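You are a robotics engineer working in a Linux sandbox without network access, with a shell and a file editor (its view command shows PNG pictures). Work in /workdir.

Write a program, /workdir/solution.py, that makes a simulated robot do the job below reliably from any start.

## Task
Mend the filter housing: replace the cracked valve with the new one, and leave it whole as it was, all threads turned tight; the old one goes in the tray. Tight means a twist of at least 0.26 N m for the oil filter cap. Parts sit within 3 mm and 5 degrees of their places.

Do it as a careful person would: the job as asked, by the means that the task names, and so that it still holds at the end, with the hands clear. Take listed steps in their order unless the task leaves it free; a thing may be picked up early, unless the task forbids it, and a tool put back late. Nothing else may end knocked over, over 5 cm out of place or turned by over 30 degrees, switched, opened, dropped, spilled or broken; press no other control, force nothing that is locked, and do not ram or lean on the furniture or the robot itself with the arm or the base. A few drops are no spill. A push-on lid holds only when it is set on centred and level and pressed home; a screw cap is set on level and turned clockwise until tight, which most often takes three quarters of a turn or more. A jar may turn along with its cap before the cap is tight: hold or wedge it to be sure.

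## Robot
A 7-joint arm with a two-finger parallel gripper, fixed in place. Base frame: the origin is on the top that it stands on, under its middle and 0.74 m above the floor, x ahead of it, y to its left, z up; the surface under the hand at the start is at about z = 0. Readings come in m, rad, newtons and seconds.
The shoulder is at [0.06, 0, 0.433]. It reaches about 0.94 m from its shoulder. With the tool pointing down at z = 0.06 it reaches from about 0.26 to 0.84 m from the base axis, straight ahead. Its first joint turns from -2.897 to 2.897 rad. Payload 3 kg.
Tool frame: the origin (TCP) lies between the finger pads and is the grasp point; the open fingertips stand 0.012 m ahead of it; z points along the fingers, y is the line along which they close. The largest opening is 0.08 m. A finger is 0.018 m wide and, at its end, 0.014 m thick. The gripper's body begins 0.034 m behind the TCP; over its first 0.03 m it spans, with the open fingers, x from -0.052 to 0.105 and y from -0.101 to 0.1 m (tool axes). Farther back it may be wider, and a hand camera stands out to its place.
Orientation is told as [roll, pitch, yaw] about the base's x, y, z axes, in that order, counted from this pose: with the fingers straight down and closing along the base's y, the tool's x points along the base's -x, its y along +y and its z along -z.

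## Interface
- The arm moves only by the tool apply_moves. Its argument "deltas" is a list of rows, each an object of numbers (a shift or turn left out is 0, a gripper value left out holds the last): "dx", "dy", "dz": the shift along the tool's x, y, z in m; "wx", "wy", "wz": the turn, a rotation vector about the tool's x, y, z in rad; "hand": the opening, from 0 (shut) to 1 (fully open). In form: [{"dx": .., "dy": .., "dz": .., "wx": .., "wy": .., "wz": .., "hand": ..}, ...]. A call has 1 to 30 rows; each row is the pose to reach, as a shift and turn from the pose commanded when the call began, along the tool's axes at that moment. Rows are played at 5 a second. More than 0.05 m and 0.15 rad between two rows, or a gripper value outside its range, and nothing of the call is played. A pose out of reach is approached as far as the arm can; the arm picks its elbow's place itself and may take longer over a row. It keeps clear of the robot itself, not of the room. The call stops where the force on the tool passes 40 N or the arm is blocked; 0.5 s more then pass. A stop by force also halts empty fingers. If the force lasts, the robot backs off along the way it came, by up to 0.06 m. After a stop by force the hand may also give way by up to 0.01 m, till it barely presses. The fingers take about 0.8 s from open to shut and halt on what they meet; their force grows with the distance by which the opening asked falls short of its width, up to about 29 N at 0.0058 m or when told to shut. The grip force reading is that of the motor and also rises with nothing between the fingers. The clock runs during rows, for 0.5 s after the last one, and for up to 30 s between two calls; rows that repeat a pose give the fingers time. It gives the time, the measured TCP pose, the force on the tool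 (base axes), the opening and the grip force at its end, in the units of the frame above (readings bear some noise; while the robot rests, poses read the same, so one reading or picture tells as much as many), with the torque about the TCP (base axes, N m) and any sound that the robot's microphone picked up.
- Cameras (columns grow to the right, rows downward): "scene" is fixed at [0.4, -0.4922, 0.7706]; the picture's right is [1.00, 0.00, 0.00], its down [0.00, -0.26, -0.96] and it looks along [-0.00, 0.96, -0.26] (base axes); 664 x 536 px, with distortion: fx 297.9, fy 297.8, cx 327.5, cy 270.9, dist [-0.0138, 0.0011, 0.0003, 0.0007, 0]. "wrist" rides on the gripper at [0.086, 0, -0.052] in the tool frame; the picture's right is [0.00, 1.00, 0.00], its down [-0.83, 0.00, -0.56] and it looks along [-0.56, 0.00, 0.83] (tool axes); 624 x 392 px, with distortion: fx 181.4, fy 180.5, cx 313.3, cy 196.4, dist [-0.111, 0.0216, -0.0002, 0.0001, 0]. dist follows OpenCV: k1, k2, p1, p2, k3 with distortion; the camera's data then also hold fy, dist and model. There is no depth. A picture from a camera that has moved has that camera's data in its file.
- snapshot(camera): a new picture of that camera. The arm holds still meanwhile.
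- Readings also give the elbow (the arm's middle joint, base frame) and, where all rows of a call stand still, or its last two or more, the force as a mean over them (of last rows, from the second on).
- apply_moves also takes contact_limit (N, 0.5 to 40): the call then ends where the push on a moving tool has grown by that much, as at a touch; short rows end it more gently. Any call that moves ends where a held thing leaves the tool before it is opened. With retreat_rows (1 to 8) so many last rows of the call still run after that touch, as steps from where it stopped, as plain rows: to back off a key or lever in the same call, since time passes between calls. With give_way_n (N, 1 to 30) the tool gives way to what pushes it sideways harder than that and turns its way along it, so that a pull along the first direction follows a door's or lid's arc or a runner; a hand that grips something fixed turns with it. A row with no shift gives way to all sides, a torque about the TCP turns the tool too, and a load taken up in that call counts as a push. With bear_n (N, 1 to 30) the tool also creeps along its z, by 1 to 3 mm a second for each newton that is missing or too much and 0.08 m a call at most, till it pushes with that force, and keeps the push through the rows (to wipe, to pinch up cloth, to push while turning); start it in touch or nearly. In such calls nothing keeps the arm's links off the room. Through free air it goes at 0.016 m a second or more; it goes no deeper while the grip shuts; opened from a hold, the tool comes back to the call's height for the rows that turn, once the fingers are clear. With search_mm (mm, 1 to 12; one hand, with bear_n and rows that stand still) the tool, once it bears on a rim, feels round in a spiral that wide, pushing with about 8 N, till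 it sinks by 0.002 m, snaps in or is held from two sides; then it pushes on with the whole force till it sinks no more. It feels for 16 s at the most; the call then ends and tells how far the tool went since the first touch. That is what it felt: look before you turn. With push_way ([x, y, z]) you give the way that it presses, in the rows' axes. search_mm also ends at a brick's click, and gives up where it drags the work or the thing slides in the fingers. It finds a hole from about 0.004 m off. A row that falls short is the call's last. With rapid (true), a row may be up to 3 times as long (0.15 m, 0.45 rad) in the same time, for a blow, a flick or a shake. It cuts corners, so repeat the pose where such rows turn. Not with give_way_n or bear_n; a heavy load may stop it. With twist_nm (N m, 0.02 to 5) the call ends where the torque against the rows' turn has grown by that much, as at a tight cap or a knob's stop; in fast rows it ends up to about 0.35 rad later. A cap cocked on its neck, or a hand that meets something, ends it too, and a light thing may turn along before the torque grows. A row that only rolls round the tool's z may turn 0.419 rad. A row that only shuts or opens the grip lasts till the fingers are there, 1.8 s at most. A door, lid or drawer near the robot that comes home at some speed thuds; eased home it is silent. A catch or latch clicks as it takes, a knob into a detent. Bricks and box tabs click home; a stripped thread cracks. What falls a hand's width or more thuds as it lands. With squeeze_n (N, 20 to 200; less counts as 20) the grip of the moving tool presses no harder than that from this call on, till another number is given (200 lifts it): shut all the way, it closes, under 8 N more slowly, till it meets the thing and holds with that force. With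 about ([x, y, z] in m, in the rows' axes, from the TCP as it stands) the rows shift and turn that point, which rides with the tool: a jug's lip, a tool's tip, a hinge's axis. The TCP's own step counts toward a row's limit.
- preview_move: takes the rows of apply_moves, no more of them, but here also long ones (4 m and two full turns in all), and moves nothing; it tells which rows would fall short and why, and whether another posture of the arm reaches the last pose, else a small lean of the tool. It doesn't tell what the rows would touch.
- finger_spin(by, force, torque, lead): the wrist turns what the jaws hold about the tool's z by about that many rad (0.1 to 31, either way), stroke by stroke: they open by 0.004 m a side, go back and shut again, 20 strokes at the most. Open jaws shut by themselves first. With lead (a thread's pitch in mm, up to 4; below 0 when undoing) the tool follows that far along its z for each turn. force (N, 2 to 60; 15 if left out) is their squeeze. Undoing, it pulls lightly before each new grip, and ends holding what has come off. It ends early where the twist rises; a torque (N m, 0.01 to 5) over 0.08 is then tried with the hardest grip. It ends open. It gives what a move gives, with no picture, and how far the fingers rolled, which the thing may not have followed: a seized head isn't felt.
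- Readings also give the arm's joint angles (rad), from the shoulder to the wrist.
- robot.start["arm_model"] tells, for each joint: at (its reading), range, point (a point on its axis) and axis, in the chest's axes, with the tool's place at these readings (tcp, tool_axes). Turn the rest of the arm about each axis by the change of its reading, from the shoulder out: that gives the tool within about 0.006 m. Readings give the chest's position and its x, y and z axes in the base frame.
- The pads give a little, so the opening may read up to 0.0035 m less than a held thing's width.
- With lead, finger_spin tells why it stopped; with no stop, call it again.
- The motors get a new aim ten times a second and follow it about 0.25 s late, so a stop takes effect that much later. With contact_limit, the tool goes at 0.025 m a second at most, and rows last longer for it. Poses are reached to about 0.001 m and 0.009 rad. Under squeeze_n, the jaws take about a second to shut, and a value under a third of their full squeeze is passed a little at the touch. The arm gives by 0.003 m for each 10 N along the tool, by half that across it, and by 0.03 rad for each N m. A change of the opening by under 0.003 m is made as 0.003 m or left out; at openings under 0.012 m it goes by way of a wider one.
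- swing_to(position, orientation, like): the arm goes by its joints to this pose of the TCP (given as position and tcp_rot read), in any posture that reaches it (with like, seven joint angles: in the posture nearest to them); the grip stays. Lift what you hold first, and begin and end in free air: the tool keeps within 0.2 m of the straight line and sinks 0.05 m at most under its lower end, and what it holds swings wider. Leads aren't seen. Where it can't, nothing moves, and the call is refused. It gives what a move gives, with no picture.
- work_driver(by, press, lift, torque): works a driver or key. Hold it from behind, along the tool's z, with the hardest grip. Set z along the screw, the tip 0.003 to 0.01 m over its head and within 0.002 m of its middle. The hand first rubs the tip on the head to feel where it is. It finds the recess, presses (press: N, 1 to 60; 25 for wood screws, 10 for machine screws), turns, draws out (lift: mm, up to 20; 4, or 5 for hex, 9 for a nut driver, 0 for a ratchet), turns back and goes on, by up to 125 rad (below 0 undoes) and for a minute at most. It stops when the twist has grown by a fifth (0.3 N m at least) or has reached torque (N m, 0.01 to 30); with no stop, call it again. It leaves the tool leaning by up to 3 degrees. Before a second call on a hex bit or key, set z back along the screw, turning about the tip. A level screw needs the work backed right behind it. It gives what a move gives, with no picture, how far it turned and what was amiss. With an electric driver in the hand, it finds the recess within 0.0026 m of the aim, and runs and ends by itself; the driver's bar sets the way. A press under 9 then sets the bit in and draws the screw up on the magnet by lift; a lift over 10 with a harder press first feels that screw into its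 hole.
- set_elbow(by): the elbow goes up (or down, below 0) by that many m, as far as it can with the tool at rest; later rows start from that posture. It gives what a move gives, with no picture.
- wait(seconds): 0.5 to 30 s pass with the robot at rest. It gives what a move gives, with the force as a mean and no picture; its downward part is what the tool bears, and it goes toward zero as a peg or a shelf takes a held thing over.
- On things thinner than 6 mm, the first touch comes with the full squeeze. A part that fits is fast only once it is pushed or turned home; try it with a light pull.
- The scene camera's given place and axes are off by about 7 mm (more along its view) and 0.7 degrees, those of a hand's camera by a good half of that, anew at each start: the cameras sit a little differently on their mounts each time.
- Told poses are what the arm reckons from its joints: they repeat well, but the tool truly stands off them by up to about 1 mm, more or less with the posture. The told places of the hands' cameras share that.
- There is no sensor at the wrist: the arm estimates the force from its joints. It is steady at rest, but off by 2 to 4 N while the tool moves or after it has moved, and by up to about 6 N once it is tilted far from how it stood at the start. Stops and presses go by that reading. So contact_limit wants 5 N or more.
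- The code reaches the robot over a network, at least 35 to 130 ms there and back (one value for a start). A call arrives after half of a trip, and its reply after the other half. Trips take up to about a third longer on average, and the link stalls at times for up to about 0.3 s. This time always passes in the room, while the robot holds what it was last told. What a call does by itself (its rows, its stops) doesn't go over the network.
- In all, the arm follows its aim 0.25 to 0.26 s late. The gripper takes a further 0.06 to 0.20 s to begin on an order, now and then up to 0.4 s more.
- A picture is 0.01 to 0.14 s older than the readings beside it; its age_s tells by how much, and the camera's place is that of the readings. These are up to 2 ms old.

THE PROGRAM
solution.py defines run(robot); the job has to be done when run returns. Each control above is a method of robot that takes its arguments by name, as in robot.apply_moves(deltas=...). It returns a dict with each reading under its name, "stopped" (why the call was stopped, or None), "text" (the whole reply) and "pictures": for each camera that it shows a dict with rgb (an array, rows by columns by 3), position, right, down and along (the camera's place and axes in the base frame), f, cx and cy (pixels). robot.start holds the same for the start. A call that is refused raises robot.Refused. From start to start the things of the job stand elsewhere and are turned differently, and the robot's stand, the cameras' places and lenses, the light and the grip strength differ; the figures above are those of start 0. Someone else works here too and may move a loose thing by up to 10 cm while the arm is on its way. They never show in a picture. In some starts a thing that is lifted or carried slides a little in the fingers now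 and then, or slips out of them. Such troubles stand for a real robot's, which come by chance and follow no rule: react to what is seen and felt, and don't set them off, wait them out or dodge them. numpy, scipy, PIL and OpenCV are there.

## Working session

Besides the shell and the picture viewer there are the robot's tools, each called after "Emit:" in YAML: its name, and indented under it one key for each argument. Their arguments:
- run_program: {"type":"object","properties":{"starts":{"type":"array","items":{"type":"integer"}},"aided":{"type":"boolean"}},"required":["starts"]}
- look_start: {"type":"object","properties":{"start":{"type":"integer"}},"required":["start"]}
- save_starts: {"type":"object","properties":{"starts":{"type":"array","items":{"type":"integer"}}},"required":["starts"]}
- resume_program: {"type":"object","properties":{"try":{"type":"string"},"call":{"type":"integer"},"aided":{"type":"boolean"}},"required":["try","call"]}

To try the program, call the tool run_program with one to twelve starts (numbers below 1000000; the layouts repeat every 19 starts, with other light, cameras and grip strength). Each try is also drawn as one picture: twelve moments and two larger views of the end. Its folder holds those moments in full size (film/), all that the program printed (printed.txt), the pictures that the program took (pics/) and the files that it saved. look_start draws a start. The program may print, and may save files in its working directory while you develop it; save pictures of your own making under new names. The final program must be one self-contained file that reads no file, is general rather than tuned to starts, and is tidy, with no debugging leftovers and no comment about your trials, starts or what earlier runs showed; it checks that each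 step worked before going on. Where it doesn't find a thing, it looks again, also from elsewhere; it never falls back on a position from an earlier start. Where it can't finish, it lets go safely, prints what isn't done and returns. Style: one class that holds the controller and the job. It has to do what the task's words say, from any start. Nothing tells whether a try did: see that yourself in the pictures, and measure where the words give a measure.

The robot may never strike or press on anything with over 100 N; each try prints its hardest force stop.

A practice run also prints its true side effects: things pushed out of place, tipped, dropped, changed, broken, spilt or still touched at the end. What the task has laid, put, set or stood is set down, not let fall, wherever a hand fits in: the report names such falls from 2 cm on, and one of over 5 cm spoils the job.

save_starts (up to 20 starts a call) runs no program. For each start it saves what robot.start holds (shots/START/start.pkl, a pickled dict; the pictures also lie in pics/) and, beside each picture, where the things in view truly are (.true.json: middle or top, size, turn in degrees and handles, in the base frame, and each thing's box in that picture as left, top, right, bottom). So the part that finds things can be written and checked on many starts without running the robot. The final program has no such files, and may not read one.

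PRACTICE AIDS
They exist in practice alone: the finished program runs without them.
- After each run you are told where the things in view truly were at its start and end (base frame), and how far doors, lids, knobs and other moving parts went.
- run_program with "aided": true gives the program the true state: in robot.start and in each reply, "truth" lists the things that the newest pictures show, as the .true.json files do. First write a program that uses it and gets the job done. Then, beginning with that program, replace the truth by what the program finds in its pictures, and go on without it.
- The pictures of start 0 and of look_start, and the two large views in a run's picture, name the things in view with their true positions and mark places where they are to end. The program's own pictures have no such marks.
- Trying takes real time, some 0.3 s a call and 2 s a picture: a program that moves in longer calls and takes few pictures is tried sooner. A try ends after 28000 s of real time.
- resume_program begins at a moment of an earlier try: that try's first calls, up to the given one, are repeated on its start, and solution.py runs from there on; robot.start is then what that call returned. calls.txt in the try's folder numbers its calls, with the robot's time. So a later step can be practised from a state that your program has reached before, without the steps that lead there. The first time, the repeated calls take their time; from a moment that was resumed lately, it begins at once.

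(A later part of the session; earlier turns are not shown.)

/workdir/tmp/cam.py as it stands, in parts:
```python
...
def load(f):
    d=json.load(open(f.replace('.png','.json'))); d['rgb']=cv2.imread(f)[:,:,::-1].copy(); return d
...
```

Emit:
run_program:
  starts: [0,1,2,3,4,5,6,7,8,9]
  aided: true

```text
start 0: the program ran to its end; ended at 18 s after 13 calls; force stops 0; side effects: none; picture: runs/017_start0/film.png
truly, at the start (base frame, m): new valve middle [0.274, 0.618, 0.013], turned -174.0 degrees; oil filter cap middle [0.23, 0.364, 0.106], turned 45.0 degrees; scrap tray top [0.505, 0.485, 0.004], turned 45.0 degrees; tray middle [0.505, 0.485, 0.014], turned 45.0 degrees; valve holder middle [0.392, 0.569, 0.01], turned 45.0 degrees
truly, at the end (base frame, m): new valve middle [0.274, 0.618, 0.013], turned -174.0 degrees; oil filter cap middle [0.23, 0.364, 0.106], turned 45.0 degrees; scrap tray top [0.505, 0.485, 0.004], turned 45.0 degrees; valve holder middle [0.392, 0.569, 0.01], turned 45.0 degrees; tray middle [0.505, 0.485, 0.014], turned 45.0 degrees; leaflet middle [0.063, 0.651, 0.133], turned 45.0 degrees
[1.304, 0.215, -0.237, 2.161, 0.072, 0.777, 1.801]
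[1.304, 0.213, -0.237, 2.166, 0.07, 0.77, 1.803] 1.1000000000000014
[1.03, 0.206, 0.04, 2.166, -0.014, 0.77, 1.861] 1.2999999999999972

start 1: the program ran to its end; ended at 17 s after 13 calls; force stops 0; side effects: none; picture: runs/017_start1/film.png
truly, at the start (base frame, m): new valve middle [0.495, 0.487, 0.013], turned 84.0 degrees; oil filter cap middle [0.406, 0.329, 0.106], turned 45.0 degrees; scrap tray top [0.682, 0.449, 0.004], turned 45.0 degrees
truly, at the end (base frame, m): new valve middle [0.495, 0.487, 0.013], turned 84.0 degrees; oil filter cap middle [0.406, 0.329, 0.106], turned 45.0 degrees; scrap tray top [0.682, 0.449, 0.004], turned 45.0 degrees; valve holder middle [0.569, 0.534, 0.01], turned 45.0 degrees; tray middle [0.682, 0.449, 0.014], turned 45.0 degrees; leaflet middle [0.199, 0.499, 0.133], turned 43.0 degrees
[1.058, 0.431, -0.286, 1.848, 0.154, 0.888, 1.487]
[1.058, 0.428, -0.286, 1.854, 0.154, 0.881, 1.485] 1.0
[1.058, 0.428, -0.286, 1.854, 0.154, 0.881, 1.485] 0.7999999999999989

start 2: the program ran to its end; ended at 18 s after 13 calls; force stops 0; side effects: none; picture: runs/017_start2/film.png
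truly, at the start (base frame, m): new valve middle [0.303, 0.553, 0.013], turned 11.0 degrees; oil filter cap middle [0.3, 0.364, 0.106], turned 45.0 degrees; scrap tray top [0.576, 0.485, 0.004], turned 45.0 degrees; leaflet middle [0.131, 0.602, 0.133], turned 44.0 degrees; valve holder middle [0.463, 0.569, 0.01], turned 45.0 degrees
truly, at the end (base frame, m): new valve middle [0.303, 0.553, 0.013], turned 11.0 degrees; oil filter cap middle [0.3, 0.364, 0.106], turned 45.0 degrees; scrap tray top [0.576, 0.485, 0.004], turned 45.0 degrees; valve holder middle [0.463, 0.569, 0.01], turned 45.0 degrees; tray middle [0.576, 0.485, 0.014], turned 45.0 degrees; leaflet middle [0.131, 0.602, 0.133], turned 44.0 degrees
[1.546, 0.365, -0.607, 2.016, 0.272, 0.841, 1.573]
[1.29, 0.318, -0.337, 2.025, 0.138, 0.817, 1.662] 1.299999999999999
[0.934, 0.3, 0.035, 2.026, -0.023, 0.812, 1.77] 1.4000000000000021

start 3: the program ran to its end; ended at 16 s after 13 calls; force stops 0; side effects: none; picture: runs/017_start3/film.png
truly, at the start (base frame, m): new valve middle [0.609, -0.28, 0.016], turned -170.0 degrees; oil filter cap middle [0.47, -0.265, 0.106], turned -45.0 degrees; scrap tray top [0.59, -0.541, 0.004], turned -45.0 degrees; leaflet middle [0.701, -0.086, 0.133], turned -47.0 degrees
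truly, at the end (base frame, m): new valve middle [0.609, -0.28, 0.016], turned -170.0 degrees; oil filter cap middle [0.47, -0.265, 0.106], turned -45.0 degrees; scrap tray top [0.59, -0.541, 0.004], turned -45.0 degrees; valve holder middle [0.675, -0.428, 0.01], turned -45.0 degrees; tray middle [0.59, -0.541, 0.014], turned -45.0 degrees; leaflet middle [0.701, -0.086, 0.133], turned -47.0 degrees
[0.271, 0.747, -1.038, 1.763, 0.724, 1.072, 1.332]
[-0.339, 0.459, -0.284, 1.806, 0.155, 0.897, 1.663] 1.9000000000000004
[-0.239, 0.475, -0.398, 1.803, 0.225, 0.904, 1.62] 1.0

start 4: the program ran to its end; ended at 18 s after 13 calls; force stops 0; side effects: none; picture: runs/017_start4/film.png
truly, at the start (base frame, m): new valve middle [0.459, 0.701, 0.013], turned -52.0 degrees; oil filter cap middle [0.336, 0.4, 0.106], turned 45.0 degrees; scrap tray top [0.612, 0.52, 0.004], turned 45.0 degrees; leaflet middle [0.09, 0.553, 0.133], turned 58.0 degrees; valve holder middle [0.499, 0.605, 0.01], turned 45.0 degrees
truly, at the end (base frame, m): new valve middle [0.459, 0.701, 0.013], turned -52.0 degrees; oil filter cap middle [0.336, 0.4, 0.106], turned 45.0 degrees; scrap tray top [0.612, 0.52, 0.004], turned 45.0 degrees; valve holder middle [0.499, 0.605, 0.01], turned 45.0 degrees; tray middle [0.612, 0.52, 0.014], turned 45.0 degrees; leaflet middle [0.09, 0.553, 0.133], turned 58.0 degrees
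[1.346, 0.48, -0.442, 1.803, 0.251, 0.916, 1.58]
[1.007, 0.436, -0.061, 1.815, 0.035, 0.89, 1.716] 1.3999999999999986
[1.288, 0.466, -0.375, 1.81, 0.216, 0.904, 1.6] 1.4000000000000021

start 5: the program ran to its end; ended at 18 s after 13 calls; force stops 0; side effects: none; picture: runs/017_start5/film.png
truly, at the start (base frame, m): new valve middle [0.492, 0.362, 0.013], turned 14.0 degrees; oil filter cap middle [0.336, 0.4, 0.106], turned 45.0 degrees; scrap tray top [0.611, 0.52, 0.004], turned 45.0 degrees
truly, at the end (base frame, m): new valve middle [0.492, 0.362, 0.013], turned 14.0 degrees; oil filter cap middle [0.336, 0.4, 0.106], turned 45.0 degrees; scrap tray top [0.611, 0.52, 0.004], turned 45.0 degrees; leaflet middle [0.282, 0.62, 0.133], turned 44.0 degrees; valve holder middle [0.498, 0.605, 0.01], turned 45.0 degrees; tray middle [0.611, 0.52, 0.014], turned 45.0 degrees
[1.108, 0.447, -0.173, 1.808, 0.093, 0.899, 1.682]
[1.108, 0.443, -0.173, 1.813, 0.093, 0.892, 1.682] 1.0
[1.285, 0.466, -0.37, 1.81, 0.208, 0.902, 1.611] 1.1999999999999993

start 6: the program ran to its end; ended at 18 s after 13 calls; force stops 0; side effects: none; picture: runs/017_start6/film.png
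truly, at the start (base frame, m): new valve middle [0.392, 0.422, 0.016], turned -99.0 degrees; oil filter cap middle [0.265, 0.329, 0.106], turned 45.0 degrees; scrap tray top [0.541, 0.449, 0.004], turned 45.0 degrees; leaflet middle [0.144, 0.517, 0.133], turned 43.0 degrees; valve holder middle [0.428, 0.534, 0.01], turned 45.0 degrees; tray middle [0.541, 0.449, 0.014], turned 45.0 degrees
truly, at the end (base frame, m): new valve middle [0.392, 0.422, 0.016], turned -99.0 degrees; oil filter cap middle [0.265, 0.329, 0.106], turned 45.0 degrees; scrap tray top [0.541, 0.449, 0.004], turned 45.0 degrees; valve holder middle [0.428, 0.534, 0.01], turned 45.0 degrees; leaflet middle [0.144, 0.517, 0.133], turned 43.0 degrees; tray middle [0.541, 0.449, 0.014], turned 45.0 degrees
[1.464, 0.202, -0.489, 2.203, 0.141, 0.77, 1.669]
[1.466, 0.201, -0.489, 2.208, 0.14, 0.763, 1.669] 0.9000000000000004
[0.941, 0.175, 0.042, 2.211, -0.009, 0.757, 1.775] 1.6000000000000014

start 7: the program ran to its end; ended at 18 s after 13 calls; force stops 0; side effects: none; picture: runs/017_start7/film.png
truly, at the start (base frame, m): new valve middle [0.367, 0.552, 0.013], turned 38.0 degrees; oil filter cap middle [0.23, 0.435, 0.106], turned 45.0 degrees; scrap tray top [0.506, 0.555, 0.004], turned 45.0 degrees; leaflet middle [0.108, 0.685, 0.133], turned 44.0 degrees; valve holder middle [0.392, 0.64, 0.01], turned 45.0 degrees; tray middle [0.506, 0.555, 0.014], turned 45.0 degrees
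truly, at the end (base frame, m): new valve middle [0.367, 0.552, 0.013], turned 38.0 degrees; oil filter cap middle [0.23, 0.435, 0.106], turned 45.0 degrees; scrap tray top [0.506, 0.555, 0.004], turned 45.0 degrees; valve holder middle [0.392, 0.64, 0.01], turned 45.0 degrees; leaflet middle [0.108, 0.685, 0.133], turned 44.0 degrees; tray middle [0.506, 0.555, 0.014], turned 45.0 degrees
[1.539, 0.41, -0.449, 1.911, 0.229, 0.874, 1.759]
[1.539, 0.408, -0.449, 1.915, 0.229, 0.869, 1.761] 1.0999999999999979
[1.332, 0.38, -0.222, 1.916, 0.11, 0.857, 1.838] 1.1999999999999993

start 8: the program ran to its end; ended at 18 s after 13 calls; force stops 0; side effects: none; picture: runs/017_start8/film.png
truly, at the start (base frame, m): new valve middle [0.466, 0.465, 0.013], turned -109.0 degrees; oil filter cap middle [0.301, 0.435, 0.106], turned 45.0 degrees; scrap tray top [0.576, 0.555, 0.004], turned 45.0 degrees; leaflet middle [0.19, 0.575, 0.133], turned 44.0 degrees
truly, at the end (base frame, m): new valve middle [0.466, 0.465, 0.013], turned -109.0 degrees; oil filter cap middle [0.301, 0.435, 0.106], turned 45.0 degrees; scrap tray top [0.576, 0.555, 0.004], turned 45.0 degrees; leaflet middle [0.19, 0.575, 0.133], turned 44.0 degrees; valve holder middle [0.463, 0.64, 0.01], turned 45.0 degrees; tray middle [0.576, 0.555, 0.014], turned 45.0 degrees
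[1.484, 0.531, -0.522, 1.754, 0.318, 0.946, 1.616]
[1.367, 0.497, -0.384, 1.765, 0.229, 0.922, 1.67] 1.3000000000000007
[1.367, 0.497, -0.386, 1.765, 0.229, 0.922, 1.67] 0.7999999999999972

start 9: the program ran to its end; ended at 17 s after 13 calls; force stops 0; side effects: none; picture: runs/017_start9/film.png
truly, at the start (base frame, m): new valve middle [0.374, 0.616, 0.013], turned 42.0 degrees; oil filter cap middle [0.265, 0.47, 0.106], turned 45.0 degrees; scrap tray top [0.541, 0.59, 0.004], turned 45.0 degrees; leaflet middle [0.184, 0.715, 0.133], turned 47.0 degrees; valve holder middle [0.428, 0.675, 0.01], turned 45.0 degrees; tray middle [0.541, 0.59, 0.014], turned 45.0 degrees
truly, at the end (base frame, m): new valve middle [0.374, 0.616, 0.013], turned 42.0 degrees; oil filter cap middle [0.265, 0.47, 0.106], turned 45.0 degrees; scrap tray top [0.541, 0.59, 0.004], turned 45.0 degrees; leaflet middle [0.184, 0.715, 0.133], turned 47.0 degrees; valve holder middle [0.428, 0.675, 0.01], turned 45.0 degrees; tray middle [0.541, 0.59, 0.014], turned 45.0 degrees
[1.417, 0.539, -0.368, 1.696, 0.225, 0.956, 1.751]
[1.419, 0.536, -0.368, 1.7, 0.225, 0.951, 1.751] 1.0
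[1.447, 0.541, -0.403, 1.698, 0.248, 0.955, 1.737] 0.8000000000000007
```

Emit:
run_program:
  starts: [10,11,12,13,14,15,16,17,18]
  aided: true

```text
start 10: the program ran to its end; ended at 17 s after 13 calls; force stops 0; side effects: none; picture: runs/018_start10/film.png
truly, at the start (base frame, m): new valve middle [0.333, 0.732, 0.013], turned 96.0 degrees; oil filter cap middle [0.265, 0.47, 0.106], turned 45.0 degrees; scrap tray top [0.541, 0.591, 0.004], turned 45.0 degrees; leaflet middle [0.009, 0.598, 0.133], turned 40.0 degrees
truly, at the end (base frame, m): new valve middle [0.333, 0.732, 0.013], turned 96.0 degrees; oil filter cap middle [0.265, 0.47, 0.106], turned 45.0 degrees; scrap tray top [0.541, 0.591, 0.004], turned 45.0 degrees; valve holder middle [0.428, 0.675, 0.01], turned 45.0 degrees; tray middle [0.541, 0.591, 0.014], turned 45.0 degrees; leaflet middle [0.009, 0.598, 0.133], turned 40.0 degrees
[1.164, 0.506, -0.077, 1.705, 0.049, 0.934, 1.854]
[1.166, 0.503, -0.077, 1.712, 0.049, 0.927, 1.854] 0.9000000000000004
[1.435, 0.536, -0.391, 1.707, 0.25, 0.944, 1.731] 1.1999999999999993

start 11: the program ran to its end; ended at 17 s after 13 calls; force stops 0; side effects: none; picture: runs/018_start11/film.png
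truly, at the start (base frame, m): new valve middle [0.299, 0.706, 0.013], turned 82.0 degrees; oil filter cap middle [0.265, 0.47, 0.106], turned 45.0 degrees; scrap tray top [0.541, 0.591, 0.004], turned 45.0 degrees; leaflet middle [0.085, 0.738, 0.133], turned 43.0 degrees
truly, at the end (base frame, m): new valve middle [0.299, 0.706, 0.013], turned 82.0 degrees; oil filter cap middle [0.265, 0.47, 0.106], turned 45.0 degrees; scrap tray top [0.541, 0.591, 0.004], turned 45.0 degrees; valve holder middle [0.428, 0.675, 0.01], turned 45.0 degrees; tray middle [0.541, 0.591, 0.014], turned 45.0 degrees; leaflet middle [0.085, 0.738, 0.133], turned 43.0 degrees
[1.428, 0.536, -0.382, 1.702, 0.241, 0.955, 1.742]
[1.429, 0.534, -0.382, 1.705, 0.241, 0.948, 1.742] 0.9000000000000021
[1.429, 0.534, -0.382, 1.705, 0.241, 0.948, 1.742] 0.7999999999999972

start 12: the program ran to its end; ended at 16 s after 13 calls; force stops 0; side effects: none; picture: runs/018_start12/film.png
truly, at the start (base frame, m): new valve middle [0.069, -0.674, 0.013], turned -141.0 degrees; oil filter cap middle [0.145, -0.52, 0.106], turned -90.0 degrees; scrap tray top [0.035, -0.8, 0.004], turned -90.0 degrees
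truly, at the end (base frame, m): new valve middle [0.069, -0.674, 0.013], turned -141.0 degrees; oil filter cap middle [0.145, -0.52, 0.106], turned -90.0 degrees; scrap tray top [0.035, -0.8, 0.004], turned -90.0 degrees; valve holder middle [0.175, -0.78, 0.01], turned -90.0 degrees; tray middle [0.035, -0.8, 0.014], turned -90.0 degrees; leaflet middle [0.381, -0.434, 0.133], turned -82.0 degrees
[-1.18, 0.574, -0.283, 1.618, 0.185, 0.976, 1.62]
[-1.18, 0.572, -0.283, 1.623, 0.185, 0.969, 1.618] 0.9000000000000004
[-0.995, 0.62, -0.511, 1.613, 0.351, 0.998, 1.524] 1.0999999999999996

start 13: the program ran to its end; ended at 15 s after 13 calls; force stops 0; side effects: none; picture: runs/018_start13/film.png
truly, at the start (base frame, m): new valve middle [0.681, -0.409, 0.013], turned 15.0 degrees; oil filter cap middle [0.4, -0.265, 0.106], turned -45.0 degrees; scrap tray top [0.52, -0.541, 0.004], turned -45.0 degrees; leaflet middle [0.541, -0.101, 0.133], turned -42.0 degrees; tray middle [0.52, -0.541, 0.014], turned -45.0 degrees; valve holder middle [0.605, -0.428, 0.01], turned -45.0 degrees
truly, at the end (base frame, m): new valve middle [0.681, -0.409, 0.013], turned 15.0 degrees; oil filter cap middle [0.4, -0.265, 0.106], turned -45.0 degrees; scrap tray top [0.52, -0.541, 0.004], turned -45.0 degrees; valve holder middle [0.605, -0.428, 0.01], turned -45.0 degrees; leaflet middle [0.541, -0.101, 0.133], turned -42.0 degrees; tray middle [0.52, -0.541, 0.014], turned -45.0 degrees
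[-0.297, 0.314, -0.38, 2.037, 0.155, 0.824, 1.587]
[-0.297, 0.312, -0.38, 2.04, 0.157, 0.815, 1.587] 1.0
[-0.529, 0.293, -0.138, 2.042, 0.054, 0.808, 1.656] 1.0999999999999996

start 14: the program ran to its end; ended at 17 s after 13 calls; force stops 0; side effects: none; picture: runs/018_start14/film.png
truly, at the start (base frame, m): new valve middle [0.239, 0.609, 0.013], turned 112.0 degrees; oil filter cap middle [0.265, 0.47, 0.106], turned 45.0 degrees; scrap tray top [0.541, 0.591, 0.004], turned 45.0 degrees
truly, at the end (base frame, m): new valve middle [0.239, 0.609, 0.013], turned 112.0 degrees; oil filter cap middle [0.265, 0.47, 0.106], turned 45.0 degrees; scrap tray top [0.541, 0.591, 0.004], turned 45.0 degrees; valve holder middle [0.428, 0.675, 0.01], turned 45.0 degrees; tray middle [0.541, 0.591, 0.014], turned 45.0 degrees; leaflet middle [0.098, 0.691, 0.133], turned 45.0 degrees
[1.375, 0.529, -0.321, 1.698, 0.195, 0.951, 1.765]
[1.377, 0.525, -0.321, 1.703, 0.195, 0.942, 1.765] 0.8999999999999986
[1.431, 0.536, -0.386, 1.703, 0.237, 0.948, 1.74] 0.8000000000000007

start 15: the program ran to its end; ended at 18 s after 13 calls; force stops 0; side effects: none; picture: runs/018_start15/film.png
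truly, at the start (base frame, m): new valve middle [0.342, 0.682, 0.013], turned -51.0 degrees; oil filter cap middle [0.265, 0.4, 0.106], turned 45.0 degrees; scrap tray top [0.541, 0.52, 0.004], turned 45.0 degrees; leaflet middle [0.055, 0.536, 0.133], turned 27.0 degrees
truly, at the end (base frame, m): new valve middle [0.342, 0.682, 0.013], turned -51.0 degrees; oil filter cap middle [0.265, 0.4, 0.106], turned 45.0 degrees; scrap tray top [0.541, 0.52, 0.004], turned 45.0 degrees; valve holder middle [0.428, 0.605, 0.01], turned 45.0 degrees; tray middle [0.541, 0.52, 0.014], turned 45.0 degrees; leaflet middle [0.055, 0.536, 0.133], turned 27.0 degrees
[1.998, 0.614, -1.054, 1.941, 0.648, 0.979, 1.417]
[1.391, 0.354, -0.363, 1.976, 0.166, 0.838, 1.721] 1.799999999999999
[1.246, 0.339, -0.211, 1.977, 0.094, 0.833, 1.768] 1.0

start 16: the program ran to its end; ended at 17 s after 13 calls; force stops 0; side effects: none; picture: runs/018_start16/film.png
truly, at the start (base frame, m): new valve middle [0.443, 0.472, 0.016], turned -164.0 degrees; oil filter cap middle [0.3, 0.435, 0.106], turned 45.0 degrees; scrap tray top [0.576, 0.555, 0.004], turned 45.0 degrees
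truly, at the end (base frame, m): new valve middle [0.443, 0.472, 0.016], turned -164.0 degrees; oil filter cap middle [0.3, 0.435, 0.106], turned 45.0 degrees; scrap tray top [0.576, 0.555, 0.004], turned 45.0 degrees; valve holder middle [0.463, 0.64, 0.01], turned 45.0 degrees; leaflet middle [0.158, 0.607, 0.133], turned 36.0 degrees; tray middle [0.576, 0.555, 0.014], turned 45.0 degrees
[1.311, 0.487, -0.319, 1.763, 0.183, 0.925, 1.7]
[1.312, 0.485, -0.319, 1.77, 0.183, 0.916, 1.7] 1.0
[1.354, 0.492, -0.368, 1.768, 0.213, 0.92, 1.681] 0.8999999999999986

start 17: the program ran to its end; ended at 18 s after 13 calls; force stops 0; side effects: none; picture: runs/018_start17/film.png
truly, at the start (base frame, m): new valve middle [0.324, 0.616, 0.013], turned -67.0 degrees; oil filter cap middle [0.3, 0.435, 0.106], turned 45.0 degrees; scrap tray top [0.576, 0.555, 0.004], turned 45.0 degrees; leaflet middle [0.147, 0.636, 0.133], turned 43.0 degrees; valve holder middle [0.463, 0.64, 0.01], turned 45.0 degrees; tray middle [0.576, 0.555, 0.014], turned 45.0 degrees
truly, at the end (base frame, m): new valve middle [0.324, 0.616, 0.013], turned -67.0 degrees; oil filter cap middle [0.3, 0.435, 0.106], turned 45.0 degrees; scrap tray top [0.576, 0.555, 0.004], turned 45.0 degrees; valve holder middle [0.463, 0.64, 0.01], turned 45.0 degrees; leaflet middle [0.147, 0.636, 0.133], turned 43.0 degrees; tray middle [0.576, 0.555, 0.014], turned 45.0 degrees
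[1.377, 0.499, -0.396, 1.763, 0.236, 0.929, 1.669]
[1.377, 0.497, -0.396, 1.766, 0.236, 0.925, 1.669] 0.9000000000000004
[1.377, 0.497, -0.396, 1.766, 0.236, 0.925, 1.669] 0.8999999999999986

start 18: the program ran to its end; ended at 18 s after 13 calls; force stops 0; side effects: none; picture: runs/018_start18/film.png
truly, at the start (base frame, m): new valve middle [0.374, 0.676, 0.013], turned 131.0 degrees; oil filter cap middle [0.336, 0.4, 0.106], turned 45.0 degrees; scrap tray top [0.612, 0.52, 0.004], turned 45.0 degrees; leaflet middle [0.075, 0.559, 0.133], turned 47.0 degrees
truly, at the end (base frame, m): new valve middle [0.374, 0.676, 0.013], turned 131.0 degrees; oil filter cap middle [0.336, 0.4, 0.106], turned 45.0 degrees; scrap tray top [0.612, 0.52, 0.004], turned 45.0 degrees; valve holder middle [0.499, 0.605, 0.01], turned 45.0 degrees; tray middle [0.612, 0.52, 0.014], turned 45.0 degrees; leaflet middle [0.075, 0.559, 0.133], turned 47.0 degrees
[1.536, 0.541, -0.661, 1.796, 0.401, 0.949, 1.484]
[1.422, 0.497, -0.529, 1.805, 0.311, 0.923, 1.539] 1.1999999999999993
[1.297, 0.469, -0.384, 1.808, 0.22, 0.908, 1.593] 1.0
```

```bash
cd /workdir; ls; ls runs | tail -30; ls runs/017_start0 runs/017_start0/pics; cat tmp/base.py; cat tmp/e4.py; cat tmp/cam.py; cat tmp/kin.py; cat tmp/sheet.py
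```

```text
pics
runs
shots
solution.py
start0
tmp
006_start2
007_start2
008_start2
009_start2
010_start2
011_start2
012_start2
013_start2
014_start2
015_start2
016_start2
017_start0
017_start1
017_start2
017_start3
017_start4
017_start5
017_start6
017_start7
017_start8
017_start9
018_start10
018_start11
018_start12
018_start13
018_start14
018_start15
018_start16
018_start17
018_start18
runs/017_start0:
calls.txt
film
film.png
pics
printed.txt
solution.py
survey.pkl

runs/017_start0/pics:
000_scene.json
000_scene.png
000_wrist.json
000_wrist.png
004_wrist.json
004_wrist.png
006_wrist.json
006_wrist.png
009_wrist.json
009_wrist.png
011_wrist.json
011_wrist.png
014_wrist.json
014_wrist.png
import numpy as np, cv2, pickle
from scipy.spatial.transform import Rotation as Rot
np.set_printoptions(precision=4,suppress=True,linewidth=200)
R0=np.diag([-1.,1.,-1.])
D=np.radians
def rot_of(rpy): return Rot.from_euler('xyz',rpy).as_matrix()@R0
def Rz(a): return Rot.from_euler('z',a).as_matrix()
def Ry(a): return Rot.from_euler('y',a).as_matrix()
class B:
    """works in the housing frame"""
    def __init__(s,robot,c,yaw,psi=None,tau=0):
        s.r=robot; s.last=robot.start; s.c=np.r_[c[:2],0]; s.W=Rz(yaw)
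        s.sync(); s.tau=tau
        s.psi=np.arctan2(-s.R[0,1],s.R[1,1]) if psi is None else psi
    def note(s,o,tag=''):
        s.last=o; W=s.W.T
        f=lambda x,n:' '.join(f'{v:.{n}f}' for v in x)
        print(tag,'t',o['time'],'p',f(W@(o['position']-s.c)*1000,1),'F',f(W@o.get('mean force',o['contact_force']),1),'T',f(W@o['wrist_torque'],2),'gap',o['finger_gap'],o['grasp_force'],'q',f(o['joint angles'],1),(o['stopped'] or '')[:70])
        extra=[l[:200] for l in o['text'].split('\n') if l.split(':')[0] not in ('time','position','tcp_rot','contact_force','wrist_torque','finger_gap','grasp_force','joint angles','elbow','chest position','chest axes','pictures','truth',"joints allow a turn about the tool's z of",'mean force','stops so far') and not l.startswith('stopped')]
        if extra: print('    >>',extra)
        return o
    def sync(s):
        s.p=s.W.T@(np.array(s.last['position'])-s.c); s.R=s.W.T@rot_of(s.last['tcp_rot'])
    def go(s,p=None,psi=None,tau=None,hand=None,step=0.04,ang=0.13,hold=0,tag='go',**kw):
        p=s.p if p is None else np.array(p,float); psi=s.psi if psi is None else psi; tau=s.tau if tau is None else tau
        n=max(1,int(np.ceil(max(np.linalg.norm(p-s.p)/step,np.hypot(psi-s.psi,tau-s.tau)/ang)-1e-6)))
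        W=[(s.p+(p-s.p)*k/n,s.psi+(psi-s.psi)*k/n,s.tau+(tau-s.tau)*k/n) for k in list(range(1,n+1))+[n]*hold]
        while W:
            m=min(len(W),30 if abs(psi-s.psi)<2.5 else 18); rows=[]
            for pp,a,t in W[:m]:
                R=Rz(a)@Ry(t)@R0
                r=dict(zip(['dx','dy','dz','wx','wy','wz'],map(float,np.r_[s.R.T@(pp-s.p),Rot.from_matrix(s.R.T@R).as_rotvec()])))
                if hand is not None: r['hand']=hand
                rows.append(r)
            o=s.note(s.r.apply_moves(deltas=rows,**kw),tag)
            if o['stopped'] or 'bear_n' in kw:
                s.sync(); y=np.arctan2(-s.R[0,1],s.R[1,1]); mid=(s.psi+a)/2
                s.psi=mid+(y-mid+np.pi)%(2*np.pi)-np.pi; s.tau=t
                if o['stopped']: return o
            else: s.p,s.R,s.psi,s.tau=pp,R,a,t
            W=W[m:]
        return o
    def up(s,dz,**kw): return s.go(s.p+[0,0,dz],**kw)
    def tr(s,*names,cam='wrist'):
        o=s.r.snapshot(camera=cam)
        for t in o['truth']:
            if any(n in t['name'] for n in names) and 'centre' in t: print('   TRUE',t['name'],np.round(s.W.T@(t['centre']-s.c)*1000),t['yaw'],t.get('tilt'))
        return {t['name']:t for t in o['truth']}
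def run(robot):
    T={t['name']:t for t in robot.start['truth']}; cap=T['oil filter cap']
    b=B(robot,cap['centre'],D(cap['yaw'])); b.note=lambda o,tag='':(setattr(b,'last',o),o['stopped'] and print('STOP',o['stopped']),o)[-1]
    log=[]
    def shot():
        o=robot.snapshot(camera='wrist'); log.append(dict(pic=o['pictures']['wrist'],truth=o['truth'],pos=b.last['position'],rot=b.last['tcp_rot'],q=b.last['joint angles']))
    b.go([b.p[0],b.p[1],0.36])
    b.go([0.14,0.04,0.32],D(90)); shot()
    b.go([0.0,0.0,0.21],D(90)); shot()
    b.go([0.1,0.0,0.21],D(0)); shot()
    b.go([0.0,-0.02,0.21],D(-90)); shot()
    b.go([0.16,0.02,0.30],D(-90)); shot()
    print([l['q'] for l in log][-1])
    o=robot.set_elbow(by=0.1); print(o['joint angles'],o['time']-b.last['time'])
    b.last=o; b.sync()
    az=np.arctan2(o['position'][1],o['position'][0])
    try:
        o2=robot.swing_to(position=o['position'],orientation=o['tcp_rot'],like=[az,0.3,0,2.2,0,0.8,az-b.psi-D(cap['yaw'])]); print(o2['joint angles'],o2['time']-o['time'])
    except robot.Refused as e: print(e)
    pickle.dump(dict(log=log,start=robot.start),open('survey.pkl','wb'))
import numpy as np, cv2, json
def load(f):
    d=json.load(open(f.replace('.png','.json'))); d['rgb']=cv2.imread(f)[:,:,::-1].copy(); return d
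def KD(c): return np.array([[c['f'],0,c['cx']],[0,c['fy'],c['cy']],[0,0,1.]]),np.array(c['dist'],float)
def CR(c): return np.c_[c['right'],c['down'],c['along']]
def proj(c,P):
    K,D=KD(c); X=(np.atleast_2d(P)-c['position'])@CR(c)
    return cv2.projectPoints(X.reshape(-1,1,3),np.zeros(3),np.zeros(3),K,D)[0].reshape(-1,2)
def ray(c,uv):
    K,D=KD(c); x=cv2.undistortPointsIter(np.array(uv,float).reshape(-1,1,2),K,D,None,None,(3,50,1e-9)).reshape(-1,2)
    r=np.c_[x,np.ones(len(x))]@CR(c).T; return r/np.linalg.norm(r,axis=1)[:,None]
def onz(c,uv,z):
    r=ray(c,uv); p=np.array(c['position']); return p+r*((z-p[2])/r[:,2])[:,None]
def ortho(c,o,ex,ey,w,h,res):
    # plane patch; o centre; ex right; ey up
    xs=(np.arange(int(w/res))+.5)*res-w/2; ys=h/2-(np.arange(int(h/res))+.5)*res
    P=np.array(o)+xs[None,:,None]*np.array(ex)+ys[:,None,None]*np.array(ey)
    uv=proj(c,P.reshape(-1,3)).reshape(len(ys),len(xs),2).astype(np.float32)
    return cv2.remap(c['rgb'],uv[...,0],uv[...,1],cv2.INTER_CUBIC)
def grid(im,res,step=0.01,gam=1.0):
    im=(255*(im/255.)**gam).astype(np.uint8); h,w=im.shape[:2]; o=im.copy()
    for k in range(-60,61):
        x=int(round(w/2+k*step/res)); y=int(round(h/2+k*step/res)); col=(255,0,0) if k==0 else (0,255,255) if k%5==0 else (0,200,0)
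        cv2.line(o,(x,0),(x,h),col,1); cv2.line(o,(0,y),(w,y),col,1)
    return cv2.addWeighted(im,.75,o,.25,0)
def save(f,im): cv2.imwrite(f,im[:,:,::-1])
import numpy as np, pickle
from scipy.spatial.transform import Rotation as Rot
from scipy.optimize import least_squares
d=pickle.load(open('/workdir/shots/0/start.pkl','rb')); M=d['arm_model']; CH=np.array(d['chest position'])
at=np.array(M['at']); rng=np.array(M['range']); pt=np.array(M['point']); ax=np.array(M['axis']); ax/=np.linalg.norm(ax,axis=1)[:,None]
def fk(q,full=False):
    R=np.eye(3); t=np.zeros(3); P=[];A=[]
    for i in range(7):
        P.append(R@pt[i]+t+CH); A.append(R@ax[i])
        Ri=Rot.from_rotvec(ax[i]*(q[i]-at[i])).as_matrix()
        t=t+R@(pt[i]-Ri@pt[i]); R=R@Ri
    p=R@M['tcp']+t+CH; Rt=R@np.array(M['tool_axes']).T
    return (p,Rt,np.array(P),np.array(A)) if full else (p,Rt)
mid=rng.mean(1); half=(rng[:,1]-rng[:,0])/2
def ik(p,R,q0,w=0.003):
    def f(q):
        a,b=fk(q); return np.r_[a-p,0.3*Rot.from_matrix(b@R.T).as_rotvec(),w*((q-mid)/half)**3,0.001*q[2]]
    r=least_squares(f,np.clip(q0,rng[:,0]+1e-3,rng[:,1]-1e-3),bounds=(rng[:,0],rng[:,1]))
    return r.x,np.linalg.norm(r.fun[:6])
import sys, cv2, numpy as np
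# usage: sheet.py out cols scale [crop x0,y0,x1,y1 | -] files...
out,cols,sc,crop=sys.argv[1],int(sys.argv[2]),float(sys.argv[3]),sys.argv[4]
ims=[]
for f in sys.argv[5:]:
    im=cv2.imread(f)
    if crop!='-':
        x0,y0,x1,y1=map(int,crop.split(',')); im=im[y0:y1,x0:x1]
    im=cv2.resize(im,None,fx=sc,fy=sc,interpolation=cv2.INTER_CUBIC if sc>1 else cv2.INTER_AREA)
    p=f.split('/'); lab=(p[1] if len(p)>2 else '')+' '+p[-1][:-4]
    cv2.putText(im,lab,(3,14),0,0.45,(0,255,0),1); ims.append(im)
H=max(i.shape[0] for i in ims);W=max(i.shape[1] for i in ims)
ims=[np.pad(i,((0,H-i.shape[0]),(0,W-i.shape[1]),(0,0))) for i in ims]
while len(ims)%cols: ims.append(np.zeros_like(ims[0]))
cv2.imwrite(out,np.vstack([np.hstack(ims[r:r+cols]) for r in range(0,len(ims),cols)]))
```

```bash
cd /workdir; python3 tmp/sheet.py tmp/s.png 3 1 - runs/017_start0/pics/0*_wrist.png; python3 - <<'E'
import pickle
d=pickle.load(open('runs/017_start0/survey.pkl','rb'))
print(d['start'].keys())
for t in d['log'][0]['truth']: print(t)
print({k:v for k,v in d['log'][0]['pic'].items() if k!='rgb'})
E
```

```text
dict_keys(['stopped', 'text', 'time', 'position', 'tcp_rot', 'contact_force', 'wrist_torque', 'finger_gap', 'grasp_force', 'joint angles', 'elbow', 'chest position', 'chest axes', 'truth', 'pictures', 'arm_model'])
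{'name': 'new valve', 'centre': [0.274, 0.618, 0.013], 'size': [0.032, 0.032, 0.1], 'yaw': -174.0, 'tilt': 94, 'foot_top_z': [-0.009, 0.036]}
{'name': 'oil filter cap', 'centre': [0.23, 0.364, 0.106], 'size': [0.078, 0.078, 0.116], 'yaw': 45.0, 'tilt': 0, 'foot_top_z': [0.048, 0.164]}
{'name': 'scrap tray', 'top': [0.505, 0.485, 0.004], 'size': [0.164, 0.114], 'yaw': 45.0}
{'name': 'valve holder', 'centre': [0.392, 0.569, 0.01], 'size': [0.12, 0.06, 0.02], 'yaw': 45.0, 'tilt': 0, 'foot_top_z': [0.0, 0.02]}
{'name': 'leaflet', 'centre': [0.063, 0.651, 0.133], 'size': [0.42, 0.193, 0.265], 'yaw': 45.0, 'tilt': 0, 'foot_top_z': [0.0, 0.265]}
{'name': 'tray', 'centre': [0.505, 0.485, 0.014], 'size': [0.17, 0.12, 0.028], 'yaw': 45.0, 'tilt': 0, 'foot_top_z': [0.0, 0.028]}
{'position': array([0.3621, 0.4307, 0.3725]), 'right': array([-7.061e-01, -7.081e-01,  6.000e-04]), 'down': array([-0.5874,  0.5862,  0.5579]), 'along': array([-0.3955,  0.3935, -0.83  ]), 'f': 181.4, 'cx': 313.3, 'cy': 196.4, 'fy': 180.5, 'dist': array([-1.11e-01,  2.16e-02, -2.00e-04,  1.00e-04,  0.00e+00]), 'model': 'radial', 'age_s': 0.118}
```

View /workdir/tmp/s.png

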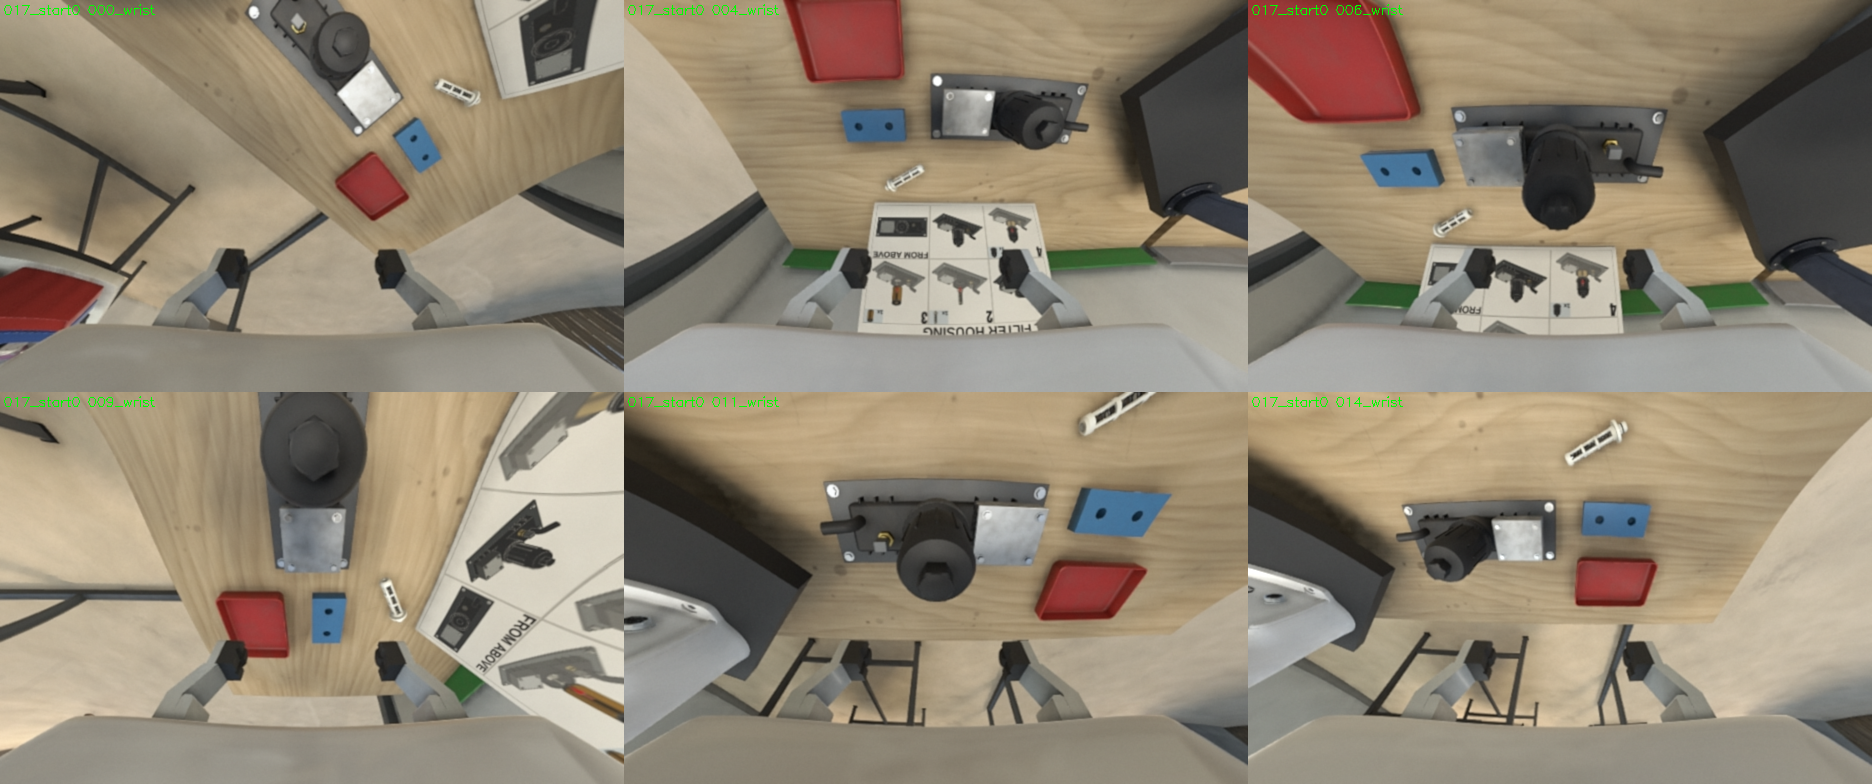

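```bash
cd /workdir; F=""; for i in 0 1 2 3 4 5 6 7 8 9; do F="$F $(ls runs/017_start$i/pics/0*_wrist.png | sed -n 2p)"; done; for i in 10 11 12 13 14 15 16 17 18; do F="$F $(ls runs/018_start$i/pics/0*_wrist.png | sed -n 2p)"; done; python3 tmp/sheet.py tmp/s.png 4 1 70,0,560,300 $F; F=""; for i in $(seq 0 18); do F="$F shots/$i/pics/000_scene.png"; done; ls shots/0 shots/0/pics; python3 tmp/sheet.py tmp/s2.png 5 0.6 - $F
```

```text
shots/0:
pics
start.pkl

shots/0/pics:
000_scene.json
000_scene.png
000_scene.true.json
000_wrist.json
000_wrist.png
000_wrist.true.json
```

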